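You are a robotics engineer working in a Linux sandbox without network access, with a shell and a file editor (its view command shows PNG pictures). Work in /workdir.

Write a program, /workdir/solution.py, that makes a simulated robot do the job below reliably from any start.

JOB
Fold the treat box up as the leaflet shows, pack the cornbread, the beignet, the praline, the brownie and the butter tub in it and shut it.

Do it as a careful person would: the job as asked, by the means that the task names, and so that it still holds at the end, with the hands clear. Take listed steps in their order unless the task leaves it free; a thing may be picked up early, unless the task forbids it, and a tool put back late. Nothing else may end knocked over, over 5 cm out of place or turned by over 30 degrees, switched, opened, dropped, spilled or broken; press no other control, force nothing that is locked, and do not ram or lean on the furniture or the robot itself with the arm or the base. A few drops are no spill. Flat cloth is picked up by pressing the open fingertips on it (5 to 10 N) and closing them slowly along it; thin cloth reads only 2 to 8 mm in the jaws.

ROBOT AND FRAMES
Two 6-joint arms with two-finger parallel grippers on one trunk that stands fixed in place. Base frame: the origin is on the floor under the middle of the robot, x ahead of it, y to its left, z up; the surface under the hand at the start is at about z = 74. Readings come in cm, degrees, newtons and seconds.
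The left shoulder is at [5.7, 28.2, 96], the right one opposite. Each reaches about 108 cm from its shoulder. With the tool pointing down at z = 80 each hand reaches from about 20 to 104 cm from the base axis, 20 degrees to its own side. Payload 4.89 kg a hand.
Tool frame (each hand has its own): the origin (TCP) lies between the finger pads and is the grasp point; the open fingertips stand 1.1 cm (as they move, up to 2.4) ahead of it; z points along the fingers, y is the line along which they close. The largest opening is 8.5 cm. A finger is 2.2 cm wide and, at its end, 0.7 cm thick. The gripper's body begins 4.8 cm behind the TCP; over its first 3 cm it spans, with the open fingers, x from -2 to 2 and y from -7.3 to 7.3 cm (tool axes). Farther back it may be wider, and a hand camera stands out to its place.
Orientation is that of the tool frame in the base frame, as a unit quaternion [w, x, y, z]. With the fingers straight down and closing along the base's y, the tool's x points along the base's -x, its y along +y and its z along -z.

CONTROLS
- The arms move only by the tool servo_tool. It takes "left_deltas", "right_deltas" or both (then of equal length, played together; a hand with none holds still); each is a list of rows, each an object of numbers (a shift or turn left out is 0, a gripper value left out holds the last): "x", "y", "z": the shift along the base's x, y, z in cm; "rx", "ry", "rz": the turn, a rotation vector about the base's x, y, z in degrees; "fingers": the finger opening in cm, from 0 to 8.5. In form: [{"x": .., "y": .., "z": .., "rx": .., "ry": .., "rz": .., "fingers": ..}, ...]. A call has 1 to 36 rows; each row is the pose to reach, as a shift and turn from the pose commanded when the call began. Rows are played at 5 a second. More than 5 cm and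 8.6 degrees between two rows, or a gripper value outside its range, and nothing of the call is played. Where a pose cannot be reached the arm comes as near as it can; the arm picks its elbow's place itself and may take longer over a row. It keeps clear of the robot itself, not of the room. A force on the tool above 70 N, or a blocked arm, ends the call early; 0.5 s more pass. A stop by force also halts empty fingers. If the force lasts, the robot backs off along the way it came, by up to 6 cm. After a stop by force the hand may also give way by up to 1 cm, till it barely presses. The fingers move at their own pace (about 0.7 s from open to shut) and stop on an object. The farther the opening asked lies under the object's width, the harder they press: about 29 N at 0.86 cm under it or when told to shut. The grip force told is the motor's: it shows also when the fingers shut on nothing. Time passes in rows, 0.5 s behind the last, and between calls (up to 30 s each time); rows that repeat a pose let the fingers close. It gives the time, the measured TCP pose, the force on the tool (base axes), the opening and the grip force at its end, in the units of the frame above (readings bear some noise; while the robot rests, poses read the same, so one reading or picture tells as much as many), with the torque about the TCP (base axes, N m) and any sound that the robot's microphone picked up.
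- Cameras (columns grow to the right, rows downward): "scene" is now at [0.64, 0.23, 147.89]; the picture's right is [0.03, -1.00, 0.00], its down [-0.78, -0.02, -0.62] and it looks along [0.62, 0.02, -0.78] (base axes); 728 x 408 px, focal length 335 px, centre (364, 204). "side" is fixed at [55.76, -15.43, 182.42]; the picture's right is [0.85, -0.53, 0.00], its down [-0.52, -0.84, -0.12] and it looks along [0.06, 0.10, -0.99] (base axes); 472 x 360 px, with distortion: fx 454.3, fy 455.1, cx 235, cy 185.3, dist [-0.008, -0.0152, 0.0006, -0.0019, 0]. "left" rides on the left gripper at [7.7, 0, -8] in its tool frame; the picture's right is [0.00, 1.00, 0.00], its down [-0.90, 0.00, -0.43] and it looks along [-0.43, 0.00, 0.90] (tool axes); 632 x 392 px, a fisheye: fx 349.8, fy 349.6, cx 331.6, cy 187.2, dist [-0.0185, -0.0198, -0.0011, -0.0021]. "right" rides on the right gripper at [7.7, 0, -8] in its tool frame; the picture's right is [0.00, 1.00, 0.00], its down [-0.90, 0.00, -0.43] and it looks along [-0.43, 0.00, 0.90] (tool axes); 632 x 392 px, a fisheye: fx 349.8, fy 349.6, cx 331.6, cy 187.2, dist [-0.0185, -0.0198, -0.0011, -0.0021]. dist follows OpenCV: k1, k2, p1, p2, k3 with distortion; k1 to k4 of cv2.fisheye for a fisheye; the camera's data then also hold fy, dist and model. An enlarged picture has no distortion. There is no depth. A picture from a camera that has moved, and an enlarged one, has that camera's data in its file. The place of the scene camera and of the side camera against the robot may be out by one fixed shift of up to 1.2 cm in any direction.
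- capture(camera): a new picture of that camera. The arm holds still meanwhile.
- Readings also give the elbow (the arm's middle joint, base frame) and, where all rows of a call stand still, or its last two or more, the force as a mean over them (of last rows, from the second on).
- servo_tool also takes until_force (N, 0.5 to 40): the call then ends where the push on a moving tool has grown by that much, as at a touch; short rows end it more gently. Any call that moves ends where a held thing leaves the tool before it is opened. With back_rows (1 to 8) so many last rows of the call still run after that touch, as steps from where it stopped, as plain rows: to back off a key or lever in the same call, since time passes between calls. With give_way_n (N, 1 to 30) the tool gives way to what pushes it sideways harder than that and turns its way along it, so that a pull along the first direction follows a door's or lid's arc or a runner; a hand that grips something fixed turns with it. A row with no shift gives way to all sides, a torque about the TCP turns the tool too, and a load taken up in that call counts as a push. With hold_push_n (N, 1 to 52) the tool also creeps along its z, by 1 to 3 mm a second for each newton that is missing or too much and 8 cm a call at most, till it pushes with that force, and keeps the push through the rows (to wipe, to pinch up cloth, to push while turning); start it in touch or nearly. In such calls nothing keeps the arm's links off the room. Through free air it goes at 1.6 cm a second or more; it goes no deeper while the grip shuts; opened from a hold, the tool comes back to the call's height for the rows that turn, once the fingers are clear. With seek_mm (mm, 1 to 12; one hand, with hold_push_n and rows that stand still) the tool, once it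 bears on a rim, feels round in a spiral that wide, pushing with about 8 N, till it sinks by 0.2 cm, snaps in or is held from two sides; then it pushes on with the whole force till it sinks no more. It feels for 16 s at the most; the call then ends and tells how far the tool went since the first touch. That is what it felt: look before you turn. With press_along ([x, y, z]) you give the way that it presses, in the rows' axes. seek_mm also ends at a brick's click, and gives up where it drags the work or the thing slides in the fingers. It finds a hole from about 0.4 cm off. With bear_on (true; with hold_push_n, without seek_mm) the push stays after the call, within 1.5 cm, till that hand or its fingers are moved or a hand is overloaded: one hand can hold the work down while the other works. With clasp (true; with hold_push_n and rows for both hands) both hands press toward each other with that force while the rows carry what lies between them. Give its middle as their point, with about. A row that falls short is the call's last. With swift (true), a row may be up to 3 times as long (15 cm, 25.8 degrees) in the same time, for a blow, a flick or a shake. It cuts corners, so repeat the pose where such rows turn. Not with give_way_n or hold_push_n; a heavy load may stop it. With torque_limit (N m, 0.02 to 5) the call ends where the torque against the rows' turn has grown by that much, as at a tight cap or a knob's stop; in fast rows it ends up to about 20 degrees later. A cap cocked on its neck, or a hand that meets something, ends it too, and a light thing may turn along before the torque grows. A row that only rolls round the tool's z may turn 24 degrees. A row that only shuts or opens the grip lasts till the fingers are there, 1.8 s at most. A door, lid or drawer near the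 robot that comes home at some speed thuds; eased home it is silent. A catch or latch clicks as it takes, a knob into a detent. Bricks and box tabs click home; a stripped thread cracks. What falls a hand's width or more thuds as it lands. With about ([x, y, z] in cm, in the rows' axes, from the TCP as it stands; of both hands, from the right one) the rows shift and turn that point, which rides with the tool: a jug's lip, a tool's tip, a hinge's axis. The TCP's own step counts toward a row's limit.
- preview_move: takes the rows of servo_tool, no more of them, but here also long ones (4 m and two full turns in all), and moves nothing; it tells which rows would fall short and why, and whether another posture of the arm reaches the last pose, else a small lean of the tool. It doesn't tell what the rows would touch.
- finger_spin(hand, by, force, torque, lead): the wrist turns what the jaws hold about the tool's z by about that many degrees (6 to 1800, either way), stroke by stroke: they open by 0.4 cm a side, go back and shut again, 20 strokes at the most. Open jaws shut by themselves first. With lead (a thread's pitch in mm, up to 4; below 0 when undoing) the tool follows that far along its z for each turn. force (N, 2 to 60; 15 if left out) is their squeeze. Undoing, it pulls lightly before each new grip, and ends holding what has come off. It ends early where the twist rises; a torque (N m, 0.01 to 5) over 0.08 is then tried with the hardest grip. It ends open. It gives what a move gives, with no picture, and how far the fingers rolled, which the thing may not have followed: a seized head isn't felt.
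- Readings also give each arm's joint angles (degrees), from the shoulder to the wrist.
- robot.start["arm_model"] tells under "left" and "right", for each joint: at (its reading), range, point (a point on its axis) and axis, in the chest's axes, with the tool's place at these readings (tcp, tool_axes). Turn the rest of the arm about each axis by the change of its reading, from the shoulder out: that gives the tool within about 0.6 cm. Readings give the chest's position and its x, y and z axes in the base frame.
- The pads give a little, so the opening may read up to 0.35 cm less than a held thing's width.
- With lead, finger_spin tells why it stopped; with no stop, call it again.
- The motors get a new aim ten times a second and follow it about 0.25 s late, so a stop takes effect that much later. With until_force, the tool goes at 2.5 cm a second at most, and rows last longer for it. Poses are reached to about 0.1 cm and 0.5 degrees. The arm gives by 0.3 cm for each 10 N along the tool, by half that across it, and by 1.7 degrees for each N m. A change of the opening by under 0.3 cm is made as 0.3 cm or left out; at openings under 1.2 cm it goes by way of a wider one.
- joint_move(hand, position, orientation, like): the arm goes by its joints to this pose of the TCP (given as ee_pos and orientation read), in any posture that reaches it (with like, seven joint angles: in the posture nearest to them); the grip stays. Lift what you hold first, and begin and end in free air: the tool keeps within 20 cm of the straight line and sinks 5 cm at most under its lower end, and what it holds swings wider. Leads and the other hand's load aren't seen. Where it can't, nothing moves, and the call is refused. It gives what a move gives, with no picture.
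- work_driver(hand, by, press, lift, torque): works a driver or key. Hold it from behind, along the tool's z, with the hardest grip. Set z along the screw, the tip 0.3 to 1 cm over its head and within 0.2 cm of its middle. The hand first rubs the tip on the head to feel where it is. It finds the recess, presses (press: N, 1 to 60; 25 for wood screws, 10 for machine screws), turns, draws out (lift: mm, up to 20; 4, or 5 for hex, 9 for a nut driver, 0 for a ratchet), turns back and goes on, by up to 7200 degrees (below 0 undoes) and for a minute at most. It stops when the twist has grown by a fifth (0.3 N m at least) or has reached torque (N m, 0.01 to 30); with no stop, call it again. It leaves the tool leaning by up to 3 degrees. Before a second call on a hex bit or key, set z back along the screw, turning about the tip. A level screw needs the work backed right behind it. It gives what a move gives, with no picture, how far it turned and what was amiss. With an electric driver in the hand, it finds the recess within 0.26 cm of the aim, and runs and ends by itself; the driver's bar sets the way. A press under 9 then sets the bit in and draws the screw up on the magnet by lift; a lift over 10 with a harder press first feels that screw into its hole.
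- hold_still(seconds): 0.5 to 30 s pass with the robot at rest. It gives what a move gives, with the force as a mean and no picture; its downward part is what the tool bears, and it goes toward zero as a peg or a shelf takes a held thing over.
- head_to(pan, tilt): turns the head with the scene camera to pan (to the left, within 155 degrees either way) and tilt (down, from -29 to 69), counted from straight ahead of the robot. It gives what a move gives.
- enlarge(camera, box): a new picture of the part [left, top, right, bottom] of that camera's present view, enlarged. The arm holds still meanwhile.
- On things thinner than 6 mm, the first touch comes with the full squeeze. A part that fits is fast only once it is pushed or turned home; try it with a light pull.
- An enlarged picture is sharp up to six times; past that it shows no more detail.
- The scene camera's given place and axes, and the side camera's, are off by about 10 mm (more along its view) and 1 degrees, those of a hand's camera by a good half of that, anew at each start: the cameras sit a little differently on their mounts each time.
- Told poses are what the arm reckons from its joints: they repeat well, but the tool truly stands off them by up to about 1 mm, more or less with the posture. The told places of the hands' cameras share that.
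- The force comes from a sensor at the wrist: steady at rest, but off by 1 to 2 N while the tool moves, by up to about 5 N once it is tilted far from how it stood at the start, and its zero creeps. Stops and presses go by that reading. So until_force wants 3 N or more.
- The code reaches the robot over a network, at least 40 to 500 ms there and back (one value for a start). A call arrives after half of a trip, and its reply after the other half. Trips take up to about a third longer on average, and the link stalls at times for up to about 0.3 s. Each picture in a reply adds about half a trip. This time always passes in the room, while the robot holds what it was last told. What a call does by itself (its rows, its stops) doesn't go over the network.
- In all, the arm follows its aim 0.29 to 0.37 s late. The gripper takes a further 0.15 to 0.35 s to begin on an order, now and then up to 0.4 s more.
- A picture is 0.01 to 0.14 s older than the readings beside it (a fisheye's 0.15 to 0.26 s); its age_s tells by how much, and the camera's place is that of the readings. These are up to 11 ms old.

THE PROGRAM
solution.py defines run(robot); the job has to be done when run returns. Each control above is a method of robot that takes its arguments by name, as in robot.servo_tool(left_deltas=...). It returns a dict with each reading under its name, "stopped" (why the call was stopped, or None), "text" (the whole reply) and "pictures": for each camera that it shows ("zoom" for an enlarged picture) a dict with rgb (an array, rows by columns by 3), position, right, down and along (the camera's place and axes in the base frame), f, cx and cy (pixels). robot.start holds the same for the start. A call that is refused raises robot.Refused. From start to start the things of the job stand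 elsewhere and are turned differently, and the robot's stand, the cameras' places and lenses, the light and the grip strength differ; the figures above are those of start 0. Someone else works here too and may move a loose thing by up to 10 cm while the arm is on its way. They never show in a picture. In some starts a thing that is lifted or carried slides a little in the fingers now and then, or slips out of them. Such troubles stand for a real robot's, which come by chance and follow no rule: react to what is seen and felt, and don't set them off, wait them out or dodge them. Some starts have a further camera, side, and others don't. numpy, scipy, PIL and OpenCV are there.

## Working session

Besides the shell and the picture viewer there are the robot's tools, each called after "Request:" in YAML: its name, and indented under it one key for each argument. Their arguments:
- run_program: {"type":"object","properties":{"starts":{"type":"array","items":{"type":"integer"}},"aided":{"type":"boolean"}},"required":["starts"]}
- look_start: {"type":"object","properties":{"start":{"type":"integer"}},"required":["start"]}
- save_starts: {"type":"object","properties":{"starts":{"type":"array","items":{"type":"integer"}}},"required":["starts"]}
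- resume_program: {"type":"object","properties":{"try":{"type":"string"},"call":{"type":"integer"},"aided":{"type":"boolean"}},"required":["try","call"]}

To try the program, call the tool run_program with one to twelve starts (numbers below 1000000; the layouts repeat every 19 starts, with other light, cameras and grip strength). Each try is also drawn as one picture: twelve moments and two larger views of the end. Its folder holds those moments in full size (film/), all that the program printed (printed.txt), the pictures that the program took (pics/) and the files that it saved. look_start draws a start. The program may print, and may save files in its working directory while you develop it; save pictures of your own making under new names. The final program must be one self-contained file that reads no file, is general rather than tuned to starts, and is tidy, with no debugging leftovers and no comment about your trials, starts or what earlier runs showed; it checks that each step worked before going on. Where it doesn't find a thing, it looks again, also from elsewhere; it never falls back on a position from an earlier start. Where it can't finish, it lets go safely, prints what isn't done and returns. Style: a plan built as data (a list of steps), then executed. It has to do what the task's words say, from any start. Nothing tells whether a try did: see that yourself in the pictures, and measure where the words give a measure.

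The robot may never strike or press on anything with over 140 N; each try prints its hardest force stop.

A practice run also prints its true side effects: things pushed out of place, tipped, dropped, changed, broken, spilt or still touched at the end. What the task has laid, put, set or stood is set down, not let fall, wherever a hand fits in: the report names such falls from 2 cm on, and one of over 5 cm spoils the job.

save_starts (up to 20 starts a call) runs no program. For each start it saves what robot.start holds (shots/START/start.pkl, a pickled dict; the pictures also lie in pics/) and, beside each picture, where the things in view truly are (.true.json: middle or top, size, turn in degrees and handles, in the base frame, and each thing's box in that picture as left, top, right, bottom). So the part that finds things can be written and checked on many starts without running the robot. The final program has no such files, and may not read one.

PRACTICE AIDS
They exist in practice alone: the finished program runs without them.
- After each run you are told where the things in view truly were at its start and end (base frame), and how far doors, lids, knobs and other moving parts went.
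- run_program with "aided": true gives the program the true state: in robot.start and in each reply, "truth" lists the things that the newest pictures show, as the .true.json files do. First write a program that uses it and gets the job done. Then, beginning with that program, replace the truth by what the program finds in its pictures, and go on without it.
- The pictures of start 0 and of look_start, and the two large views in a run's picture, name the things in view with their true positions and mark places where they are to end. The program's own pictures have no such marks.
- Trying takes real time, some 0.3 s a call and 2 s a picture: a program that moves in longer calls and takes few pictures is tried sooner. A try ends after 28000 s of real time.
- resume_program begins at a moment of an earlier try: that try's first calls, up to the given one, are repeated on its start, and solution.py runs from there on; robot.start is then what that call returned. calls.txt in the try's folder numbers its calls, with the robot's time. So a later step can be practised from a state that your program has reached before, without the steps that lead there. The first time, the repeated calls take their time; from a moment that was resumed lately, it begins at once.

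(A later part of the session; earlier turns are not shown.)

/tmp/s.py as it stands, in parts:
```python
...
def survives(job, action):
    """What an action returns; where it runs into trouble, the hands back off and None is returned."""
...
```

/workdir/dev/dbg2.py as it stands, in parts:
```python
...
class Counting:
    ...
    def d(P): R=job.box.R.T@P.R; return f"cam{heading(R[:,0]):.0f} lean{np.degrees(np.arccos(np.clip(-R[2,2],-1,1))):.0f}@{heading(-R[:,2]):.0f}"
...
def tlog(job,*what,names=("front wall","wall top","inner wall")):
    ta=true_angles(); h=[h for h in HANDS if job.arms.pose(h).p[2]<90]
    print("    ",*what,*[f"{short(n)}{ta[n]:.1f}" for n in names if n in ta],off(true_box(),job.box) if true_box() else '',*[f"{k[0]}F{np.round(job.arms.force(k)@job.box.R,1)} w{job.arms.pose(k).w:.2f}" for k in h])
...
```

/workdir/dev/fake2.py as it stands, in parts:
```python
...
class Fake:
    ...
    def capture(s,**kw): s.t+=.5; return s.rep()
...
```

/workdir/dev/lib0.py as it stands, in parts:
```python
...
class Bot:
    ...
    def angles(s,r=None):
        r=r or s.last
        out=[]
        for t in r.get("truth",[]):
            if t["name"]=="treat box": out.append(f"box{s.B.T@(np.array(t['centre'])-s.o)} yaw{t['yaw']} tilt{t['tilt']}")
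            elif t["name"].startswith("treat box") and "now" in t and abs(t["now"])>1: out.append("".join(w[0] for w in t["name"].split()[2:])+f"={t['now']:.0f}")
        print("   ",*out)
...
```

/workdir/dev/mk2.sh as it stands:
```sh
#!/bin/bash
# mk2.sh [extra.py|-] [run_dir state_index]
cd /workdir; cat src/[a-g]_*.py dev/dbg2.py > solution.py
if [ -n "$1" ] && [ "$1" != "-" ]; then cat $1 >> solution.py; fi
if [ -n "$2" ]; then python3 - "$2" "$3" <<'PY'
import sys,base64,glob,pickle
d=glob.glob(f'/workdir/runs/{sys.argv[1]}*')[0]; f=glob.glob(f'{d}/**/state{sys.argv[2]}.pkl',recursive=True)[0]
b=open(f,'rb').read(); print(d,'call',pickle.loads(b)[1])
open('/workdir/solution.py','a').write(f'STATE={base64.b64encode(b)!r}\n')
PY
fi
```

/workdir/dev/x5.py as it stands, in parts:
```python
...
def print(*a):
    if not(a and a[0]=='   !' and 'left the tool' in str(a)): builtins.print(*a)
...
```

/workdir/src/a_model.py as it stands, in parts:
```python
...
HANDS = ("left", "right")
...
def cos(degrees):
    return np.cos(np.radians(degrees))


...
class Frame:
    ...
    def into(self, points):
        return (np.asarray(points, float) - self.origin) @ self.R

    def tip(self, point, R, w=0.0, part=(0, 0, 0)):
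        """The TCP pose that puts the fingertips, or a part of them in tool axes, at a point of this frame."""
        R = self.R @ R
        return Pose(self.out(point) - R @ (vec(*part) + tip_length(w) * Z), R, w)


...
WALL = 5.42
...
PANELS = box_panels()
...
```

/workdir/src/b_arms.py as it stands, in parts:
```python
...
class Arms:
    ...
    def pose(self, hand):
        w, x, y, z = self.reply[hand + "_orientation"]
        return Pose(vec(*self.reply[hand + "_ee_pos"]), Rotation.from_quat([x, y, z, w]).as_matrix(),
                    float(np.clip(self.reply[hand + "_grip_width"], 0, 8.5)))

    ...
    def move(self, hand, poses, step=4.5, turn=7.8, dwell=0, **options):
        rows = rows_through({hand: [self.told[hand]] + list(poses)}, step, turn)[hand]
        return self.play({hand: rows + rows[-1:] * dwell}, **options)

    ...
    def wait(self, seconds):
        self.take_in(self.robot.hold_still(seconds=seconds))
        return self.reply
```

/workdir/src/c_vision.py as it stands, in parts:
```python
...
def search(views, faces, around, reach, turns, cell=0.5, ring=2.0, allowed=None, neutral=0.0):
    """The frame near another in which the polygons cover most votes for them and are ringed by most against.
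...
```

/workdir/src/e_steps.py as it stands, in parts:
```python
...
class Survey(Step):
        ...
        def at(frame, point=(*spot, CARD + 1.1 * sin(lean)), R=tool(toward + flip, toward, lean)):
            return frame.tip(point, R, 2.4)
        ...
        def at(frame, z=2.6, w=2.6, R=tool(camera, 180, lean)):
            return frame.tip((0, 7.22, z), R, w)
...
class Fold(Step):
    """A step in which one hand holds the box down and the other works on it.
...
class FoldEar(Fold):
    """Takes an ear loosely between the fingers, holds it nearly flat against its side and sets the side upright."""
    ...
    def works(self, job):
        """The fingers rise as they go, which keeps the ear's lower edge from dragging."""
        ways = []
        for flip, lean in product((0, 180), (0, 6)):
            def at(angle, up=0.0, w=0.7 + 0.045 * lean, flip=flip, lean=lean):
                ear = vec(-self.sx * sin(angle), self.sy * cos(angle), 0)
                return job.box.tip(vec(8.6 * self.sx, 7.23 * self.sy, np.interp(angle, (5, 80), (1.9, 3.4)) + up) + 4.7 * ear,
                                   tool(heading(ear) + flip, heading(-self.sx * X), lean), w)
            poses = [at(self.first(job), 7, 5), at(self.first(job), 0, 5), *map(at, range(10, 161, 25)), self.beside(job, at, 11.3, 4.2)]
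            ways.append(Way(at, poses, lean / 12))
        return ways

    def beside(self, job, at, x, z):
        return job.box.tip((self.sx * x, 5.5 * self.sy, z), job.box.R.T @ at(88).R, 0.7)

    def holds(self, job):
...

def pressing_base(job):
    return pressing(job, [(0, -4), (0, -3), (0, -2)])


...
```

View /workdir/runs/081_start43/film.png

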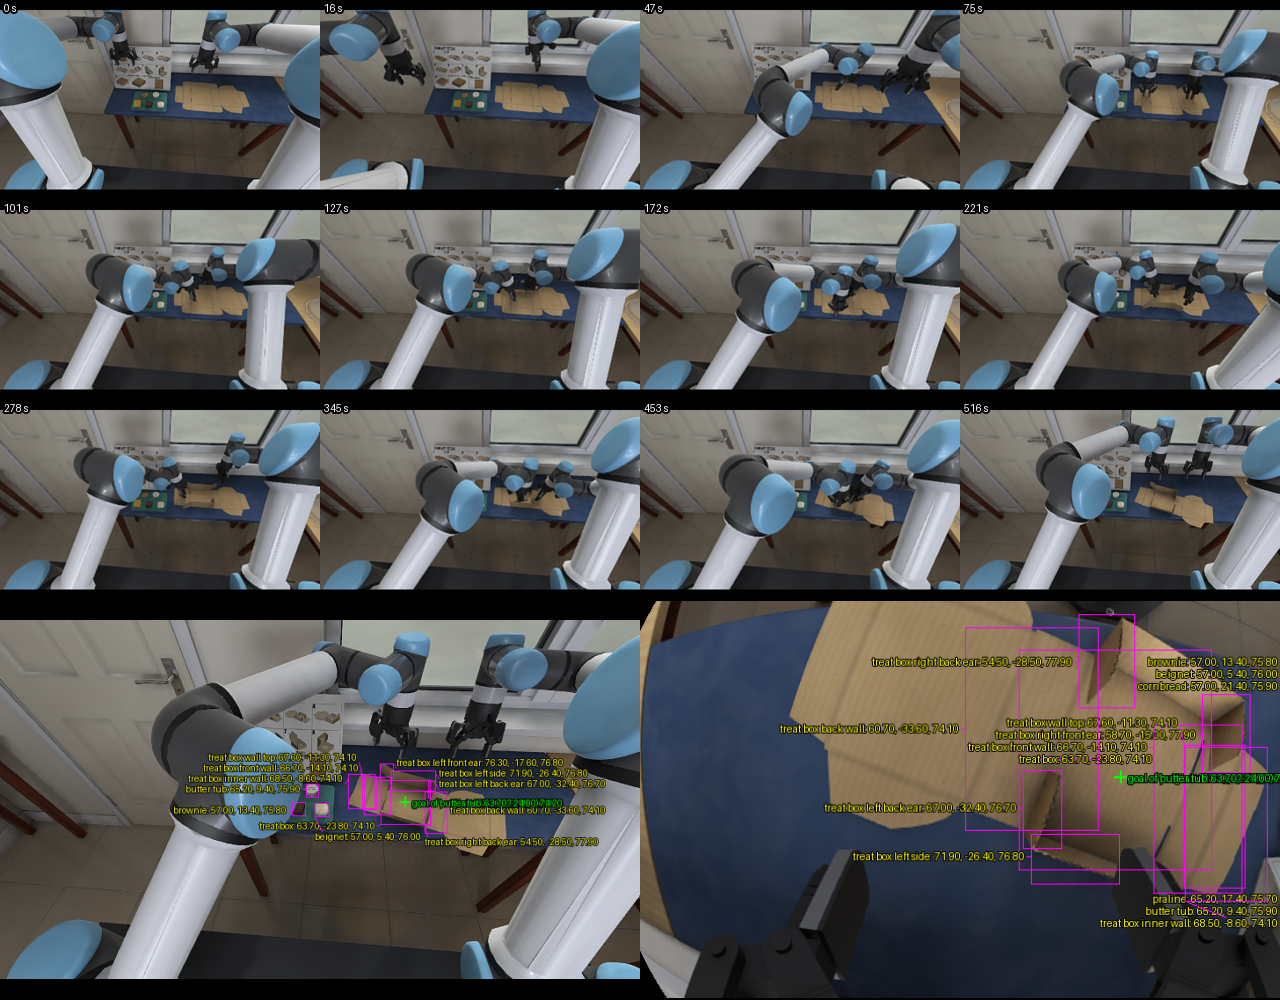

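```bash
cd /workdir; cat > dev/x8.py <<'E'
VERB[0]=True
JOB=[None]; NAMES=[()]; LOG=[False]
_att=Fold.attempt
def _a(self,job):
    JOB[0]=job; NAMES[0]=tuple(self.outcome); return _att(self,job)
Fold.attempt=_a
def work(self, job, hand, at):
    arms, first = job.arms, self.first(job)
    def L(*w): tlog(job,*w,names=NAMES[0])
    L('start'); print(*[job.box.into(arms.pose(h).p) for h in HANDS])
    arms.move(hand, [at(first, 3, 5), at(first, 0, 5), at(first)], dwell=4); L('grip')
    A=np.arange(160, first, -7.5)[::-1]
    for k in range(0,len(A),3):
        arms.move(hand, [at(a) for a in A[k:k+3]], dwell=2); L(round(A[k:k+3][-1]))
    arms.wait(6); L('wait')
    arms.move(hand, [at(a) for a in np.linspace(152.5, 90, 9)] + [at(90, 2), at(90, 4.5)], dwell=1); L('out')
    arms.move(hand, [self.beside(job, at, 11.3, z) for z in (7.5, 4.2)], dwell=1); L('beside')
    arms.move(hand, [self.beside(job, at, 9.62, 4.2)], step=0.5, dwell=2); L('pushed')
    arms.move(hand, [self.beside(job, at, 10.6, z) for z in (4.4, 9)])
FoldEar.work=work
ATTEMPTS=1
def edit_plan(plan): return plan[:7]
E
dev/mk2.sh dev/x8.py 081_start43 6
```

```text
/workdir/runs/081_start43 call 129
```

Request:
resume_program:
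  try: "081_start43"
  call: 129
  aided: true

```text
start 43: the program ran to its end; ended at 377 s after 27 calls; force stops 0; side effects: none; picture: runs/082_start43/film.png
truly, at the start (base frame, cm): treat box middle [68.9, -23.1, 74.1], turned 178.0 degrees; cornbread middle [57.0, 21.4, 75.9], turned -86.0 degrees; treat box inside top [68.9, -23.2, 74.2], turned 178.0 degrees; beignet middle [57.0, 5.4, 76.0], turned -87.0 degrees; praline middle [65.2, 17.4, 75.7], turned -70.0 degrees; brownie middle [57.0, 13.4, 75.8], turned -96.0 degrees; butter tub middle [65.2, 9.4, 75.9], turned -90.0 degrees; box leaflet middle [81.9, 20.5, 87.3], turned -90.0 degrees; treat box front wall middle [69.3, -12.9, 74.1], turned to -0.0 degrees (shut 90.0, open 0.0); treat box right front ear middle [58.0, -12.5, 74.1], turned to -0.0 degrees (shut 90.0, open 0.0); treat box right side middle [57.6, -22.6, 74.1], turned to -0.0 degrees (shut 90.0, open 0.0); treat box wall top middle [69.4, -10.0, 74.1], turned to -0.0 degrees (shut 90.0, open 0.0); treat box inner wall middle [69.5, -7.1, 74.1], turned to -0.0 degrees (shut 90.0, open 0.0); teal cutting board middle [61.0, 13.4, 74.4], turned -90.0 degrees; treat box back wall middle [68.5, -33.2, 74.1], turned to -0.0 degrees (shut 90.0, open 0.0); treat box right back ear middle [57.2, -32.7, 74.1], turned to 0.0 degrees (shut 90.0, open 0.0)
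truly, at the end (base frame, cm): treat box middle [66.6, -22.4, 74.1], turned 178.0 degrees; cornbread middle [57.0, 21.4, 75.9], turned -86.0 degrees; treat box inside top [66.6, -22.5, 74.2], turned 178.0 degrees; beignet middle [57.0, 5.4, 76.0], turned -87.0 degrees; praline middle [65.2, 17.4, 75.7], turned -70.0 degrees; brownie middle [57.0, 13.4, 75.8], turned -96.0 degrees; butter tub middle [65.2, 9.4, 75.9], turned -90.0 degrees; treat box left back ear middle [71.9, -29.8, 76.7], turned to 90.1 degrees (shut 90.0, open 0.0); treat box right front ear middle [61.3, -15.0, 76.7], turned to 89.8 degrees (shut 90.0, open 0.0); treat box left front ear middle [77.1, -13.1, 76.8], turned to -32.5 degrees (shut 90.0, open 0.0); treat box front wall middle [67.0, -12.2, 74.1], turned to -0.0 degrees (shut 90.0, open 0.0); treat box wall top middle [67.1, -9.3, 74.1], turned to 1.0 degrees (shut 90.0, open 0.0); treat box back wall middle [66.2, -32.6, 74.1], turned to -0.0 degrees (shut 90.0, open 0.0); treat box right back ear middle [60.6, -29.3, 76.7], turned to 90.8 degrees (shut 90.0, open 0.0); treat box inner wall middle [67.2, -6.4, 74.2], turned to -0.0 degrees (shut 90.0, open 0.0); treat box lid middle [65.8, -42.4, 74.1], turned to 0.0 degrees (shut 90.0, open 0.0)
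truly, parts that move: treat box front wall turns from 90 (shut) to 0 (open) degrees: -0 at the start, -0.1 to 0.1 on the way, -0 at the end; treat box right front ear turns from 90 (shut) to 0 (open) degrees: -0 at the start, -54.9 to 151.6 on the way, 89.8 at the end; treat box right side turns from 90 (shut) to 0 (open) degrees: -0 at the start, -0 to 156.4 on the way, 91.5 at the end; treat box wall top turns from 90 (shut) to 0 (open) degrees: -0 at the start, -0 to 1 on the way, 1 at the end; treat box inner wall turns from 90 (shut) to 0 (open) degrees: -0 at the start, -0 to -0 on the way, -0 at the end; treat box back wall turns from 90 (shut) to 0 (open) degrees: -0 at the start, -0.4 to 1.2 on the way, -0 at the end; treat box right back ear turns from 90 (shut) to 0 (open) degrees: 0 at the start, -54.8 to 154.9 on the way, 90.8 at the end; treat box left lid wing turns from 90 (shut) to 0 (open) degrees: 0 at the start, 0 to 0.1 on the way, 0.1 at the end
6 fold in the near front ear #129 t313
   stance 2.0 left cam-80 lean0@-180 hold [ -0. -11.] cam-120 lean12@-120
     start nfe-27.6 ns90.7 [0.06 0.09]+0.3 lF[ 0.6 -0.3  0.9] w4.92 rF[-1.8  0.6 16. ] w2.44
[-9.45 11.82 11.06] [ -0.16 -11.42   2.74]
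     grip nfe-14.5 ns90.7 [0.06 0.09]+0.3 lF[0.8 0.3 0. ] w0.82 rF[-1.6  1.2 20.4] w2.44
     10 nfe6.0 ns90.7 [0.06 0.09]+0.3 lF[ 0.2 -0.  -0. ] w0.82 rF[-1.5  1.1 20.4] w2.44
     32 nfe28.4 ns90.7 [0.06 0.09]+0.3 lF[ 0.  -0.3  0.3] w0.82 rF[-1.6  1.1 20.4] w2.44
     55 nfe51.7 ns90.2 [0.06 0.09]+0.3 lF[0.1 0.3 0.2] w0.82 rF[-1.5  1.1 20.4] w2.44
     78 nfe74.9 ns87.5 [0.06 0.09]+0.3 lF[0.7 0.7 0.4] w0.82 rF[-1.5  1.2 20.3] w2.44
     100 nfe97.5 ns85.6 [0.06 0.09]+0.3 lF[0.8 0.6 0.8] w0.82 rF[-1.4  1.1 20.3] w2.44
     122 nfe118.6 ns84.2 [0.06 0.09]+0.3 lF[1.4 0.7 0.9] w0.82 rF[-1.5  1.1 20.3] w2.44
     145 nfe139.1 ns82.1 [0.06 0.09]+0.3 lF[1.1 0.4 0.4] w0.82 rF[-1.4  1.1 20.3] w2.44
     160 nfe151.6 ns78.6 [0.06 0.09]+0.3 lF[1.6 0.2 1.2] w0.82 rF[-1.4  1.  20.2] w2.44
     wait nfe151.6 ns78.6 [0.06 0.09]+0.3 lF[1.7 0.2 1.4] w0.82 rF[-1.3  1.  20.3] w2.44
     out nfe89.8 ns78.8 [0.06 0.09]+0.3 lF[ 0.3 -0.8  0.5] w0.82 rF[-1.3  0.8 20.5] w2.44
     beside nfe89.8 ns78.8 [0.06 0.09]+0.3 lF[0.6 0.2 1.7] w0.82 rF[-1.5 -0.7 20.2] w2.41
     pushed nfe89.8 ns91.5 [0.06 0.09]+0.3 lF[ 0.  -0.1  0.7] w0.82 rF[-1.6 -1.2 20.4] w2.41
   saw [-0.1  -0.09]-0.3 m0.98/725 ns91 nfe88/90
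ALL DONE t373
```

```bash
cd /workdir; ls runs/081_start43/pics | grep png | tr '\n' ' '; cat dev/mo.py
```

```text
000_left.png 000_right.png 000_scene.png 000_side.png 001_scene.png 004_right.png 008_right.png 013_right.png 017_right.png 021_left.png 025_left.png 029_left.png 033_left.png 036_left.png 037_right.png 051_left.png 052_right.png 059_left.png 060_right.png 086_left.png 087_right.png 093_left.png 094_right.png 120_left.png 121_right.png 127_left.png 128_right.png 141_left.png 142_right.png 148_left.png 149_right.png 163_left.png 164_right.png 170_left.png 171_right.png 183_left.png 185_right.png 190_left.png 191_right.png 205_left.png 206_right.png 211_left.png 212_right.png 226_left.png 227_right.png 233_left.png 234_right.png 247_left.png 248_right.png 249_scene.png 250_zoom.png import sys
from PIL import Image, ImageDraw
out,cols,sc,*fs=sys.argv[1:]; cols=int(cols); sc=float(sc)
ims=[Image.open(f).convert('RGB') for f in fs]; ims=[i.resize((int(i.width*sc),int(i.height*sc)),Image.LANCZOS) for i in ims]
w=max(i.width for i in ims);h=max(i.height for i in ims)
W=Image.new('RGB',(w*cols,h*((len(ims)+cols-1)//cols)))
for j,im in enumerate(ims):
    ImageDraw.Draw(im).text((3,3),fs[j][-34:],fill=(255,255,0)); W.paste(im,((j%cols)*w,(j//cols)*h))
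W.save(out)
```

```bash
cd /workdir/runs/081_start43/pics; python3 /workdir/dev/mo.py /tmp/a.png 2 1 170_left.png 171_right.png 183_left.png 185_right.png 190_left.png 191_right.png
```

```text
(no output)
```

View /tmp/a.png

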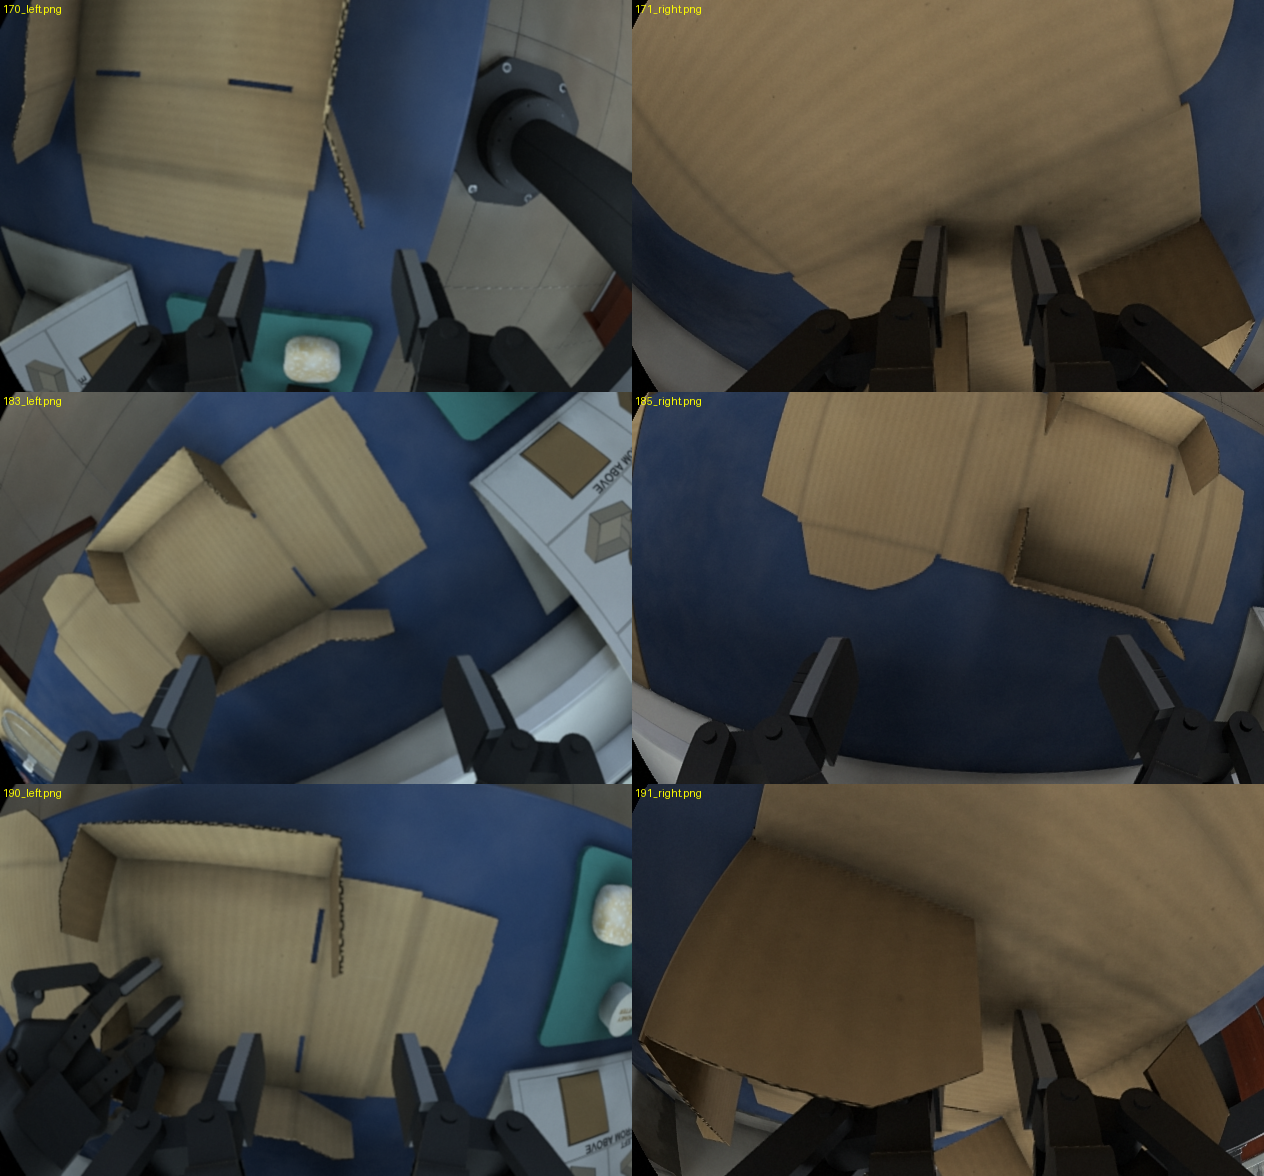

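```bash
cd /workdir; cat > solution.py <<'E'
def run(robot):
    s=robot.start
    print(s['text'][:900])
    for t in s.get('truth',[]):
        if t['name'] in('treat box','treat box right side','treat box right front ear'): print(t)
    r=robot.capture(camera='left'); robot.capture(camera='right')
    for t in r.get('truth',[]):
        if t['name'] in('treat box','treat box right side','treat box right front ear'): print(t)
E
```

```text
(no output)
```

Request:
resume_program:
  try: "081_start43"
  call: 137
  aided: true

```text
start 43: the program ran to its end; ended at 340 s after 2 calls; force stops 0; side effects: treat box back is still touched; treat box lid is still touched; treat box right front ear is still touched; picture: runs/083_start43/film.png
truly, at the start (base frame, cm): treat box middle [68.9, -23.1, 74.1], turned 178.0 degrees; cornbread middle [57.0, 21.4, 75.9], turned -86.0 degrees; treat box inside top [68.9, -23.2, 74.2], turned 178.0 degrees; beignet middle [57.0, 5.4, 76.0], turned -87.0 degrees; praline middle [65.2, 17.4, 75.7], turned -70.0 degrees; brownie middle [57.0, 13.4, 75.8], turned -96.0 degrees; butter tub middle [65.2, 9.4, 75.9], turned -90.0 degrees; box leaflet middle [81.9, 20.5, 87.3], turned -90.0 degrees; treat box front wall middle [69.3, -12.9, 74.1], turned to -0.0 degrees (shut 90.0, open 0.0); treat box right front ear middle [58.0, -12.5, 74.1], turned to -0.0 degrees (shut 90.0, open 0.0); treat box right side middle [57.6, -22.6, 74.1], turned to -0.0 degrees (shut 90.0, open 0.0); treat box wall top middle [69.4, -10.0, 74.1], turned to -0.0 degrees (shut 90.0, open 0.0); treat box inner wall middle [69.5, -7.1, 74.1], turned to -0.0 degrees (shut 90.0, open 0.0); teal cutting board middle [61.0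, 13.4, 74.4], turned -90.0 degrees; treat box back wall middle [68.5, -33.2, 74.1], turned to -0.0 degrees (shut 90.0, open 0.0); treat box right back ear middle [57.2, -32.7, 74.1], turned to 0.0 degrees (shut 90.0, open 0.0)
truly, at the end (base frame, cm): treat box middle [66.7, -22.3, 74.1], turned 177.0 degrees; cornbread middle [57.0, 21.4, 75.9], turned -86.0 degrees; treat box inside top [66.7, -22.5, 74.2], turned 177.0 degrees; beignet middle [57.0, 5.4, 76.0], turned -87.0 degrees; praline middle [65.2, 17.4, 75.7], turned -70.0 degrees; brownie middle [57.0, 13.4, 75.8], turned -96.0 degrees; butter tub middle [65.2, 9.4, 75.9], turned -90.0 degrees; treat box back wall middle [66.2, -32.5, 74.1], turned to -0.6 degrees (shut 90.0, open 0.0); treat box right front ear middle [59.2, -17.5, 76.8], turned to 160.8 degrees (shut 90.0, open 0.0); treat box right side middle [58.0, -21.9, 76.8], turned to 86.5 degrees (shut 90.0, open 0.0); treat box right back ear middle [60.5, -29.2, 77.0], turned to 90.9 degrees (shut 90.0, open 0.0); treat box left back ear middle [72.0, -29.8, 76.7], turned to 90.1 degrees (shut 90.0, open 0.0); treat box lid middle [65.7, -42.3, 74.1], turned to 0.8 degrees (shut 90.0, open 0.0); treat box front wall middle [67.2, -12.2, 74.1], turned to 0.1 degrees (shut 90.0, open 0.0); treat box right lid wing middle [55.4, -42.1, 74.1], turned to 0.1 degrees (shut 90.0, open 0.0); treat box wall top middle [67.4, -9.2, 74.1], turned to 1.0 degrees (shut 90.0, open 0.0)
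truly, parts that move: treat box front wall turns from 90 (shut) to 0 (open) degrees: -0 at the start, -0 to 0.1 on the way, 0.1 at the end; treat box right front ear turns from 90 (shut) to 0 (open) degrees: -0 at the start, -27.6 to 160.8 on the way, 160.8 at the end; treat box right side turns from 90 (shut) to 0 (open) degrees: -0 at the start, -0 to 90.7 on the way, 86.5 at the end; treat box wall top turns from 90 (shut) to 0 (open) degrees: -0 at the start, -0 to 1 on the way, 1 at the end; treat box inner wall turns from 90 (shut) to 0 (open) degrees: -0 at the start, -0 to -0 on the way, -0 at the end; treat box back wall turns from 90 (shut) to 0 (open) degrees: -0 at the start, -0.6 to -0 on the way, -0.6 at the end; treat box right back ear turns from 90 (shut) to 0 (open) degrees: 0 at the start, 0 to 90.9 on the way, 90.9 at the end; treat box left back ear turns from 90 (shut) to 0 (open) degrees: 90.2 at the start, 90.1 to 90.2 on the way, 90.1 at the end
t: 338.4
left_ee_pos: [59.68, -19.52, 79.67]
left_orientation: [0.005, 0.594, 0.804, 0.003]
left_wrist_force: [3.7, -5.7, 0.3]
left_mean force: [2.8, -3.96, 0.65]
left_wrist_torque: [0.12, -0.16, -0.02]
left_grip_width: 0.26
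left_finger_force: 17.5
left_joint angles: [39.6, 55.1, 0.0, 60.0, 115.5, 90.4, -33.3]
left_elbow: [32.41, 19.31, 120.31]
right_ee_pos: [65.95, -33.79, 76.74]
right_orientation: [0.092, -0.481, 0.871, 0.052]
right_wrist_force: [-1.4, 1.7, 20.9]
right_mean force: [-1.36, 1.71, 20.73]
right_still pressing with: 20
right_wrist_torque: [0.02, 0.25, 0.05]
right_grip_width: 2.44
right_finger_force: 3.0
right_joint angles: [-9.6, 33.1, 0.0, 111.6, 149.3, 78.8, -66.9]
right_elbow: [29.02, -45.19, 131.6]
left joints allow a turn about the tool's z of: [140.0, -200.0]
chest position: [-0.03, 0.01, 95.99]
chest axes: [[1.0, 0.0, 0.0004], [0.0, 1.0, -0.0001], [-0.0004, 0.0001, 1
{'name': 'treat box', 'centre': [66.7, -22.3, 74.1], 'size': [17.2, 14.9, 0.2], 'yaw': 177.0, 'tilt': 0, 'foot_top_z': [74.0, 74.2]}
{'name': 'treat box right front ear', 'centre': [59.2, -17.5, 76.8], 'handles': [[59.8, -19.7, 76.5]], 'moves': 'turns', 'axis': [0.06, -0.01, -1.0], 'pivot': [58.3, -14.7, 76.8], 'now': 160.8, 'shut_open': [90.0, 0.0]}
{'name': 'treat box right side', 'centre': [58.0, -21.9, 76.8], 'moves': 'turns', 'axis': [0.05, 1.0, 0.0], 'pivot': [58.1, -21.9, 74.1], 'now': 86.5, 'shut_open': [90.0, 0.0]}
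{'name': 'treat box', 'centre': [66.7, -22.3, 74.1], 'size': [17.2, 14.9, 0.2], 'yaw': 177.0, 'tilt': 0, 'foot_top_z': [74.0, 74.2]}
{'name': 'treat box right front ear', 'centre': [59.2, -17.5, 76.8], 'handles': [[59.8, -19.7, 76.5]], 'moves': 'turns', 'axis': [0.06, -0.01, -1.0], 'pivot': [58.3, -14.7, 76.8], 'now': 160.8, 'shut_open': [90.0, 0.0]}
{'name': 'treat box right side', 'centre': [58.0, -21.9, 76.8], 'moves': 'turns', 'axis': [0.05, 1.0, 0.0], 'pivot': [58.1, -21.9, 74.1], 'now': 86.5, 'shut_open': [90.0, 0.0]}
```

Request:
resume_program:
  try: "081_start43"
  call: 136
  aided: false

```text
start 43: the program ran to its end; ended at 334 s after 2 calls; force stops 0; side effects: treat box back is still touched; treat box lid is still touched; treat box right front ear is still touched; picture: runs/084_start43/film.png
truly, at the start (base frame, cm): treat box middle [68.9, -23.1, 74.1], turned 178.0 degrees; cornbread middle [57.0, 21.4, 75.9], turned -86.0 degrees; treat box inside top [68.9, -23.2, 74.2], turned 178.0 degrees; beignet middle [57.0, 5.4, 76.0], turned -87.0 degrees; praline middle [65.2, 17.4, 75.7], turned -70.0 degrees; brownie middle [57.0, 13.4, 75.8], turned -96.0 degrees; butter tub middle [65.2, 9.4, 75.9], turned -90.0 degrees; box leaflet middle [81.9, 20.5, 87.3], turned -90.0 degrees; treat box front wall middle [69.3, -12.9, 74.1], turned to -0.0 degrees (shut 90.0, open 0.0); treat box right front ear middle [58.0, -12.5, 74.1], turned to -0.0 degrees (shut 90.0, open 0.0); treat box right side middle [57.6, -22.6, 74.1], turned to -0.0 degrees (shut 90.0, open 0.0); treat box wall top middle [69.4, -10.0, 74.1], turned to -0.0 degrees (shut 90.0, open 0.0); treat box inner wall middle [69.5, -7.1, 74.1], turned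 to -0.0 degrees (shut 90.0, open 0.0); teal cutting board middle [61.0, 13.4, 74.4], turned -90.0 degrees; treat box back wall middle [68.5, -33.2, 74.1], turned to -0.0 degrees (shut 90.0, open 0.0); treat box right back ear middle [57.2, -32.7, 74.1], turned to 0.0 degrees (shut 90.0, open 0.0)
truly, at the end (base frame, cm): treat box middle [66.6, -22.4, 74.1], turned 178.0 degrees; cornbread middle [57.0, 21.4, 75.9], turned -86.0 degrees; treat box inside top [66.6, -22.5, 74.2], turned 178.0 degrees; beignet middle [57.0, 5.4, 76.0], turned -87.0 degrees; praline middle [65.2, 17.4, 75.7], turned -70.0 degrees; brownie middle [57.0, 13.4, 75.8], turned -96.0 degrees; butter tub middle [65.2, 9.4, 75.9], turned -90.0 degrees; treat box right front ear middle [57.7, -12.0, 76.8], turned to -14.0 degrees (shut 90.0, open 0.0); treat box back wall middle [66.2, -32.6, 74.1], turned to -0.0 degrees (shut 90.0, open 0.0); treat box right back ear middle [60.6, -29.4, 76.7], turned to 90.9 degrees (shut 90.0, open 0.0); treat box left back ear middle [72.0, -29.8, 76.7], turned to 90.2 degrees (shut 90.0, open 0.0); treat box lid middle [65.8, -42.4, 74.1], turned to 0.4 degrees (shut 90.0, open 0.0); treat box wall top middle [67.1, -9.3, 74.1], turned to 1.0 degrees (shut 90.0, open 0.0); treat box front wall middle [67.0, -12.2, 74.1], turned to 0.0 degrees (shut 90.0, open 0.0); treat box inner wall middle [67.2, -6.4, 74.2], turned to -0.0 degrees (shut 90.0, open 0.0); treat box right side middle [58.0, -22.1, 76.8], turned to 90.7 degrees (shut 90.0, open 0.0)
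truly, parts that move: treat box front wall turns from 90 (shut) to 0 (open) degrees: -0 at the start, -0 to -0 on the way, 0 at the end; treat box right front ear turns from 90 (shut) to 0 (open) degrees: -0 at the start, -27.6 to -0 on the way, -14 at the end; treat box right side turns from 90 (shut) to 0 (open) degrees: -0 at the start, -0 to 90.7 on the way, 90.7 at the end; treat box wall top turns from 90 (shut) to 0 (open) degrees: -0 at the start, -0 to 1 on the way, 1 at the end; treat box inner wall turns from 90 (shut) to 0 (open) degrees: -0 at the start, -0 to -0 on the way, -0 at the end; treat box back wall turns from 90 (shut) to 0 (open) degrees: -0 at the start, -0.1 to -0 on the way, -0 at the end; treat box right back ear turns from 90 (shut) to 0 (open) degrees: 0 at the start, 0 to 90.9 on the way, 90.9 at the end; treat box left back ear turns from 90 (shut) to 0 (open) degrees: 90.2 at the start, 90.2 to 90.2 on the way, 90.2 at the end
t: 331.8
left_ee_pos: [57.61, -10.27, 78.31]
left_orientation: [-0.001, 0.751, -0.66, -0.001]
left_wrist_force: [0.3, -0.2, 0.3]
left_mean force: [0.18, -0.03, 0.39]
left_wrist_torque: [0.02, 0.05, 0.01]
left_grip_width: 0.79
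left_finger_force: 0.3
left_joint angles: [34.9, 46.0, 0.0, 80.0, 125.9, 90.1, 132.3]
left_elbow: [30.71, 24.01, 125.51]
right_ee_pos: [65.92, -33.85, 76.74]
right_orientation: [0.091, -0.481, 0.871, 0.051]
right_wrist_force: [-1.3, 1.1, 20.3]
right_mean force: [-1.29, 1.2, 20.45]
right_still pressing with: 20
right_wrist_torque: [-0.02, 0.18, 0.05]
right_grip_width: 2.44
right_finger_force: 2.9
right_joint angles: [-9.7, 33.1, 0.0, 111.7, 149.5, 78.9, -67.0]
right_elbow: [29.02, -45.19, 131.6]
left joints allow a turn about the tool's z of: [300.0, -40.0]
chest position: [-0.04, 0.02, 95.99]
chest axes: [[1.0, 0.0, 0.0005], [0.0, 1.0, -0.0003], [-0.0005, 0.0003, 1.
```

```bash
cd /workdir; python3 - <<'E'
p='src/e_steps.py'; s=open(p).read()
s=s.replace('''            poses = [at(self.first(job), 7, 5), at(self.first(job), 0, 5), *map(at, range(10, 161, 25)), self.beside(job, at, 11.3, 4.2)]
''','''            poses = [at(self.first(job), 7, 5), at(self.first(job), 0, 5), *map(at, range(10, 161, 25)), self.beside(job, at, 4.2)]
''')
s=s.replace('''    def beside(self, job, at, x, z):
        return job.box.tip((self.sx * x, 5.5 * self.sy, z), job.box.R.T @ at(88).R, 0.7)
''','''    def beside(self, job, at, z, x=None):
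        """A pose outside the side wall; without x it is clear of the wall, however that leans."""
        x = x or 11.3 + WALL * cos(min(job.angles[PANELS[self.panel].parent], 90))
        return job.box.tip((self.sx * x, 5.5 * self.sy, z), job.box.R.T @ at(88).R, 1.5)
''')
old=s[s.index("        arms.move(hand, [at(a) for a in np.linspace(152.5"):s.index("def pressing_base")]
new='''        arms.move(hand, [at(152), at(145)] + [at(a, 0, 1.5) for a in np.linspace(137, 90, 7)], dwell=1)
        arms.move(hand, [at(90, 2, 1.5), at(90, 4.5, 1.5)], dwell=1)
        arms.move(hand, [self.beside(job, at, z) for z in (7.5, 4.2)], dwell=1)
        arms.move(hand, [self.beside(job, at, 4.2, 9.62)], step=0.5, dwell=2)
        arms.move(hand, [self.beside(job, at, z, 10.6) for z in (4.4, 9)])


'''
s=s.replace(old,new)
open(p,'w').write(s)
E
cat > dev/x9.py <<'E'
VERB[0]=True
def edit_plan(plan): return plan[:7]
E
dev/mk2.sh dev/x9.py 081_start43 6; python3 - <<'E'
import pickle,base64,re
# state as after the failed first attempt: resume there to test the retry
s=open('/workdir/solution.py').read()
s+='''
_co=carry_out
def carry_out(job,step):
    job.arms.told={h:job.arms.pose(h) for h in HANDS}; job.angles.update(step.outcome)
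    survives(job,step.review)
    return _co(job,step)
'''
open('/workdir/solution.py','w').write(s)
E
```

```text
/workdir/runs/081_start43 call 129
```

Request:
resume_program:
  try: "081_start43"
  call: 147
  aided: true

```text
start 43: the program ran to its end; ended at 425 s after 25 calls; force stops 0; side effects: none; picture: runs/085_start43/film.png
truly, at the start (base frame, cm): treat box middle [68.9, -23.1, 74.1], turned 178.0 degrees; cornbread middle [57.0, 21.4, 75.9], turned -86.0 degrees; treat box inside top [68.9, -23.2, 74.2], turned 178.0 degrees; beignet middle [57.0, 5.4, 76.0], turned -87.0 degrees; praline middle [65.2, 17.4, 75.7], turned -70.0 degrees; brownie middle [57.0, 13.4, 75.8], turned -96.0 degrees; butter tub middle [65.2, 9.4, 75.9], turned -90.0 degrees; box leaflet middle [81.9, 20.5, 87.3], turned -90.0 degrees; treat box front wall middle [69.3, -12.9, 74.1], turned to -0.0 degrees (shut 90.0, open 0.0); treat box right front ear middle [58.0, -12.5, 74.1], turned to -0.0 degrees (shut 90.0, open 0.0); treat box right side middle [57.6, -22.6, 74.1], turned to -0.0 degrees (shut 90.0, open 0.0); treat box wall top middle [69.4, -10.0, 74.1], turned to -0.0 degrees (shut 90.0, open 0.0); treat box inner wall middle [69.5, -7.1, 74.1], turned to -0.0 degrees (shut 90.0, open 0.0); teal cutting board middle [61.0, 13.4, 74.4], turned -90.0 degrees; treat box back wall middle [68.5, -33.2, 74.1], turned to -0.0 degrees (shut 90.0, open 0.0); treat box right back ear middle [57.2, -32.7, 74.1], turned to 0.0 degrees (shut 90.0, open 0.0)
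truly, at the end (base frame, cm): treat box middle [63.7, -24.1, 74.1], turned 168.0 degrees; cornbread middle [57.0, 21.4, 75.9], turned -86.0 degrees; treat box inside top [63.7, -24.2, 74.2], turned 168.0 degrees; beignet middle [57.0, 5.4, 76.0], turned -87.0 degrees; praline middle [65.2, 17.4, 75.7], turned -70.0 degrees; brownie middle [57.0, 13.4, 75.8], turned -96.0 degrees; butter tub middle [65.2, 9.4, 75.9], turned -90.0 degrees; treat box left back ear middle [67.7, -32.4, 76.7], turned to 89.6 degrees (shut 90.0, open 0.0); treat box right front ear middle [59.0, -16.0, 77.3], turned to 95.4 degrees (shut 90.0, open 0.0); treat box front wall middle [65.8, -14.1, 74.1], turned to 0.1 degrees (shut 90.0, open 0.0); treat box left front ear middle [75.6, -16.7, 76.8], turned to -32.3 degrees (shut 90.0, open 0.0); treat box wall top middle [66.5, -11.3, 74.1], turned to 0.2 degrees (shut 90.0, open 0.0); treat box back wall middle [61.5, -34.0, 74.1], turned to 0.0 degrees (shut 90.0, open 0.0); treat box right back ear middle [56.0, -29.8, 77.3], turned to 90.5 degrees (shut 90.0, open 0.0); treat box left side middle [72.0, -25.9, 76.8], turned to 91.3 degrees (shut 90.0, open 0.0); treat box left lid wing middle [69.5, -46.1, 74.1], turned to 1.2 degrees (shut 90.0, open 0.0)
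truly, parts that move: treat box front wall turns from 90 (shut) to 0 (open) degrees: -0 at the start, -0.1 to 0.2 on the way, 0.1 at the end; treat box right front ear turns from 90 (shut) to 0 (open) degrees: -0 at the start, -0 to 160.8 on the way, 95.4 at the end; treat box right side turns from 90 (shut) to 0 (open) degrees: -0 at the start, -0 to 91.5 on the way, 78.7 at the end; treat box wall top turns from 90 (shut) to 0 (open) degrees: -0 at the start, -0 to 1 on the way, 0.2 at the end; treat box inner wall turns from 90 (shut) to 0 (open) degrees: -0 at the start, -0.5 to -0 on the way, -0.4 at the end; treat box back wall turns from 90 (shut) to 0 (open) degrees: -0 at the start, -0.6 to 11.2 on the way, 0 at the end; treat box right back ear turns from 90 (shut) to 0 (open) degrees: 0 at the start, 0 to 90.9 on the way, 90.5 at the end; treat box left back ear turns from 90 (shut) to 0 (open) degrees: 90.1 at the start, 89.6 to 90.1 on the way, 89.6 at the end
6 fold in the near front ear #129 t365
   saw [ 0.01 -0.09]+0.3 m1.00/919 ns61 nfe81/81
   stance 2.0 left cam-171 lean0@-180 hold [ 0. -3.] cam-60 lean25@-60
   saw [-0.09 -0.09]-0.3 m1.00/684 ns79 nfe97/95
ALL DONE t421
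```

```bash
cd /workdir; cat > dev/quiet.py <<'E'
import builtins
FULL=open('full.txt','w'); STEP=['']; SAWS=[0]
def print(*a,**k):
    line=' '.join(map(str,a)); FULL.write(line+'\n'); FULL.flush()
    if line[0].isdigit(): STEP[0]=line.split()[0]; SAWS[0]=0; return
    w=line.split()
    if w[0]=='saw':
        SAWS[0]+=1
        if (SAWS[0]==1 or STEP[0]=='1') and float(re.search(r' m([\d.]+)/',line).group(1))>0.9: return
    if w[0] in('survey','goal','hover','off') or 'click, click' in line or line.startswith('   put True'): return
    if w[0]=='stance' and float(w[1])>0.45: return
    if w[0]=='confirm' and float(w[1][1:5])>0.62: return
    if w[0]=='grip' and 0.9<float(w[-1][:-1])<3.6: return
    builtins.print(STEP[0]+':',' '.join(w))
E
dev/mk2.sh dev/quiet.py
```

```text
(no output)
```

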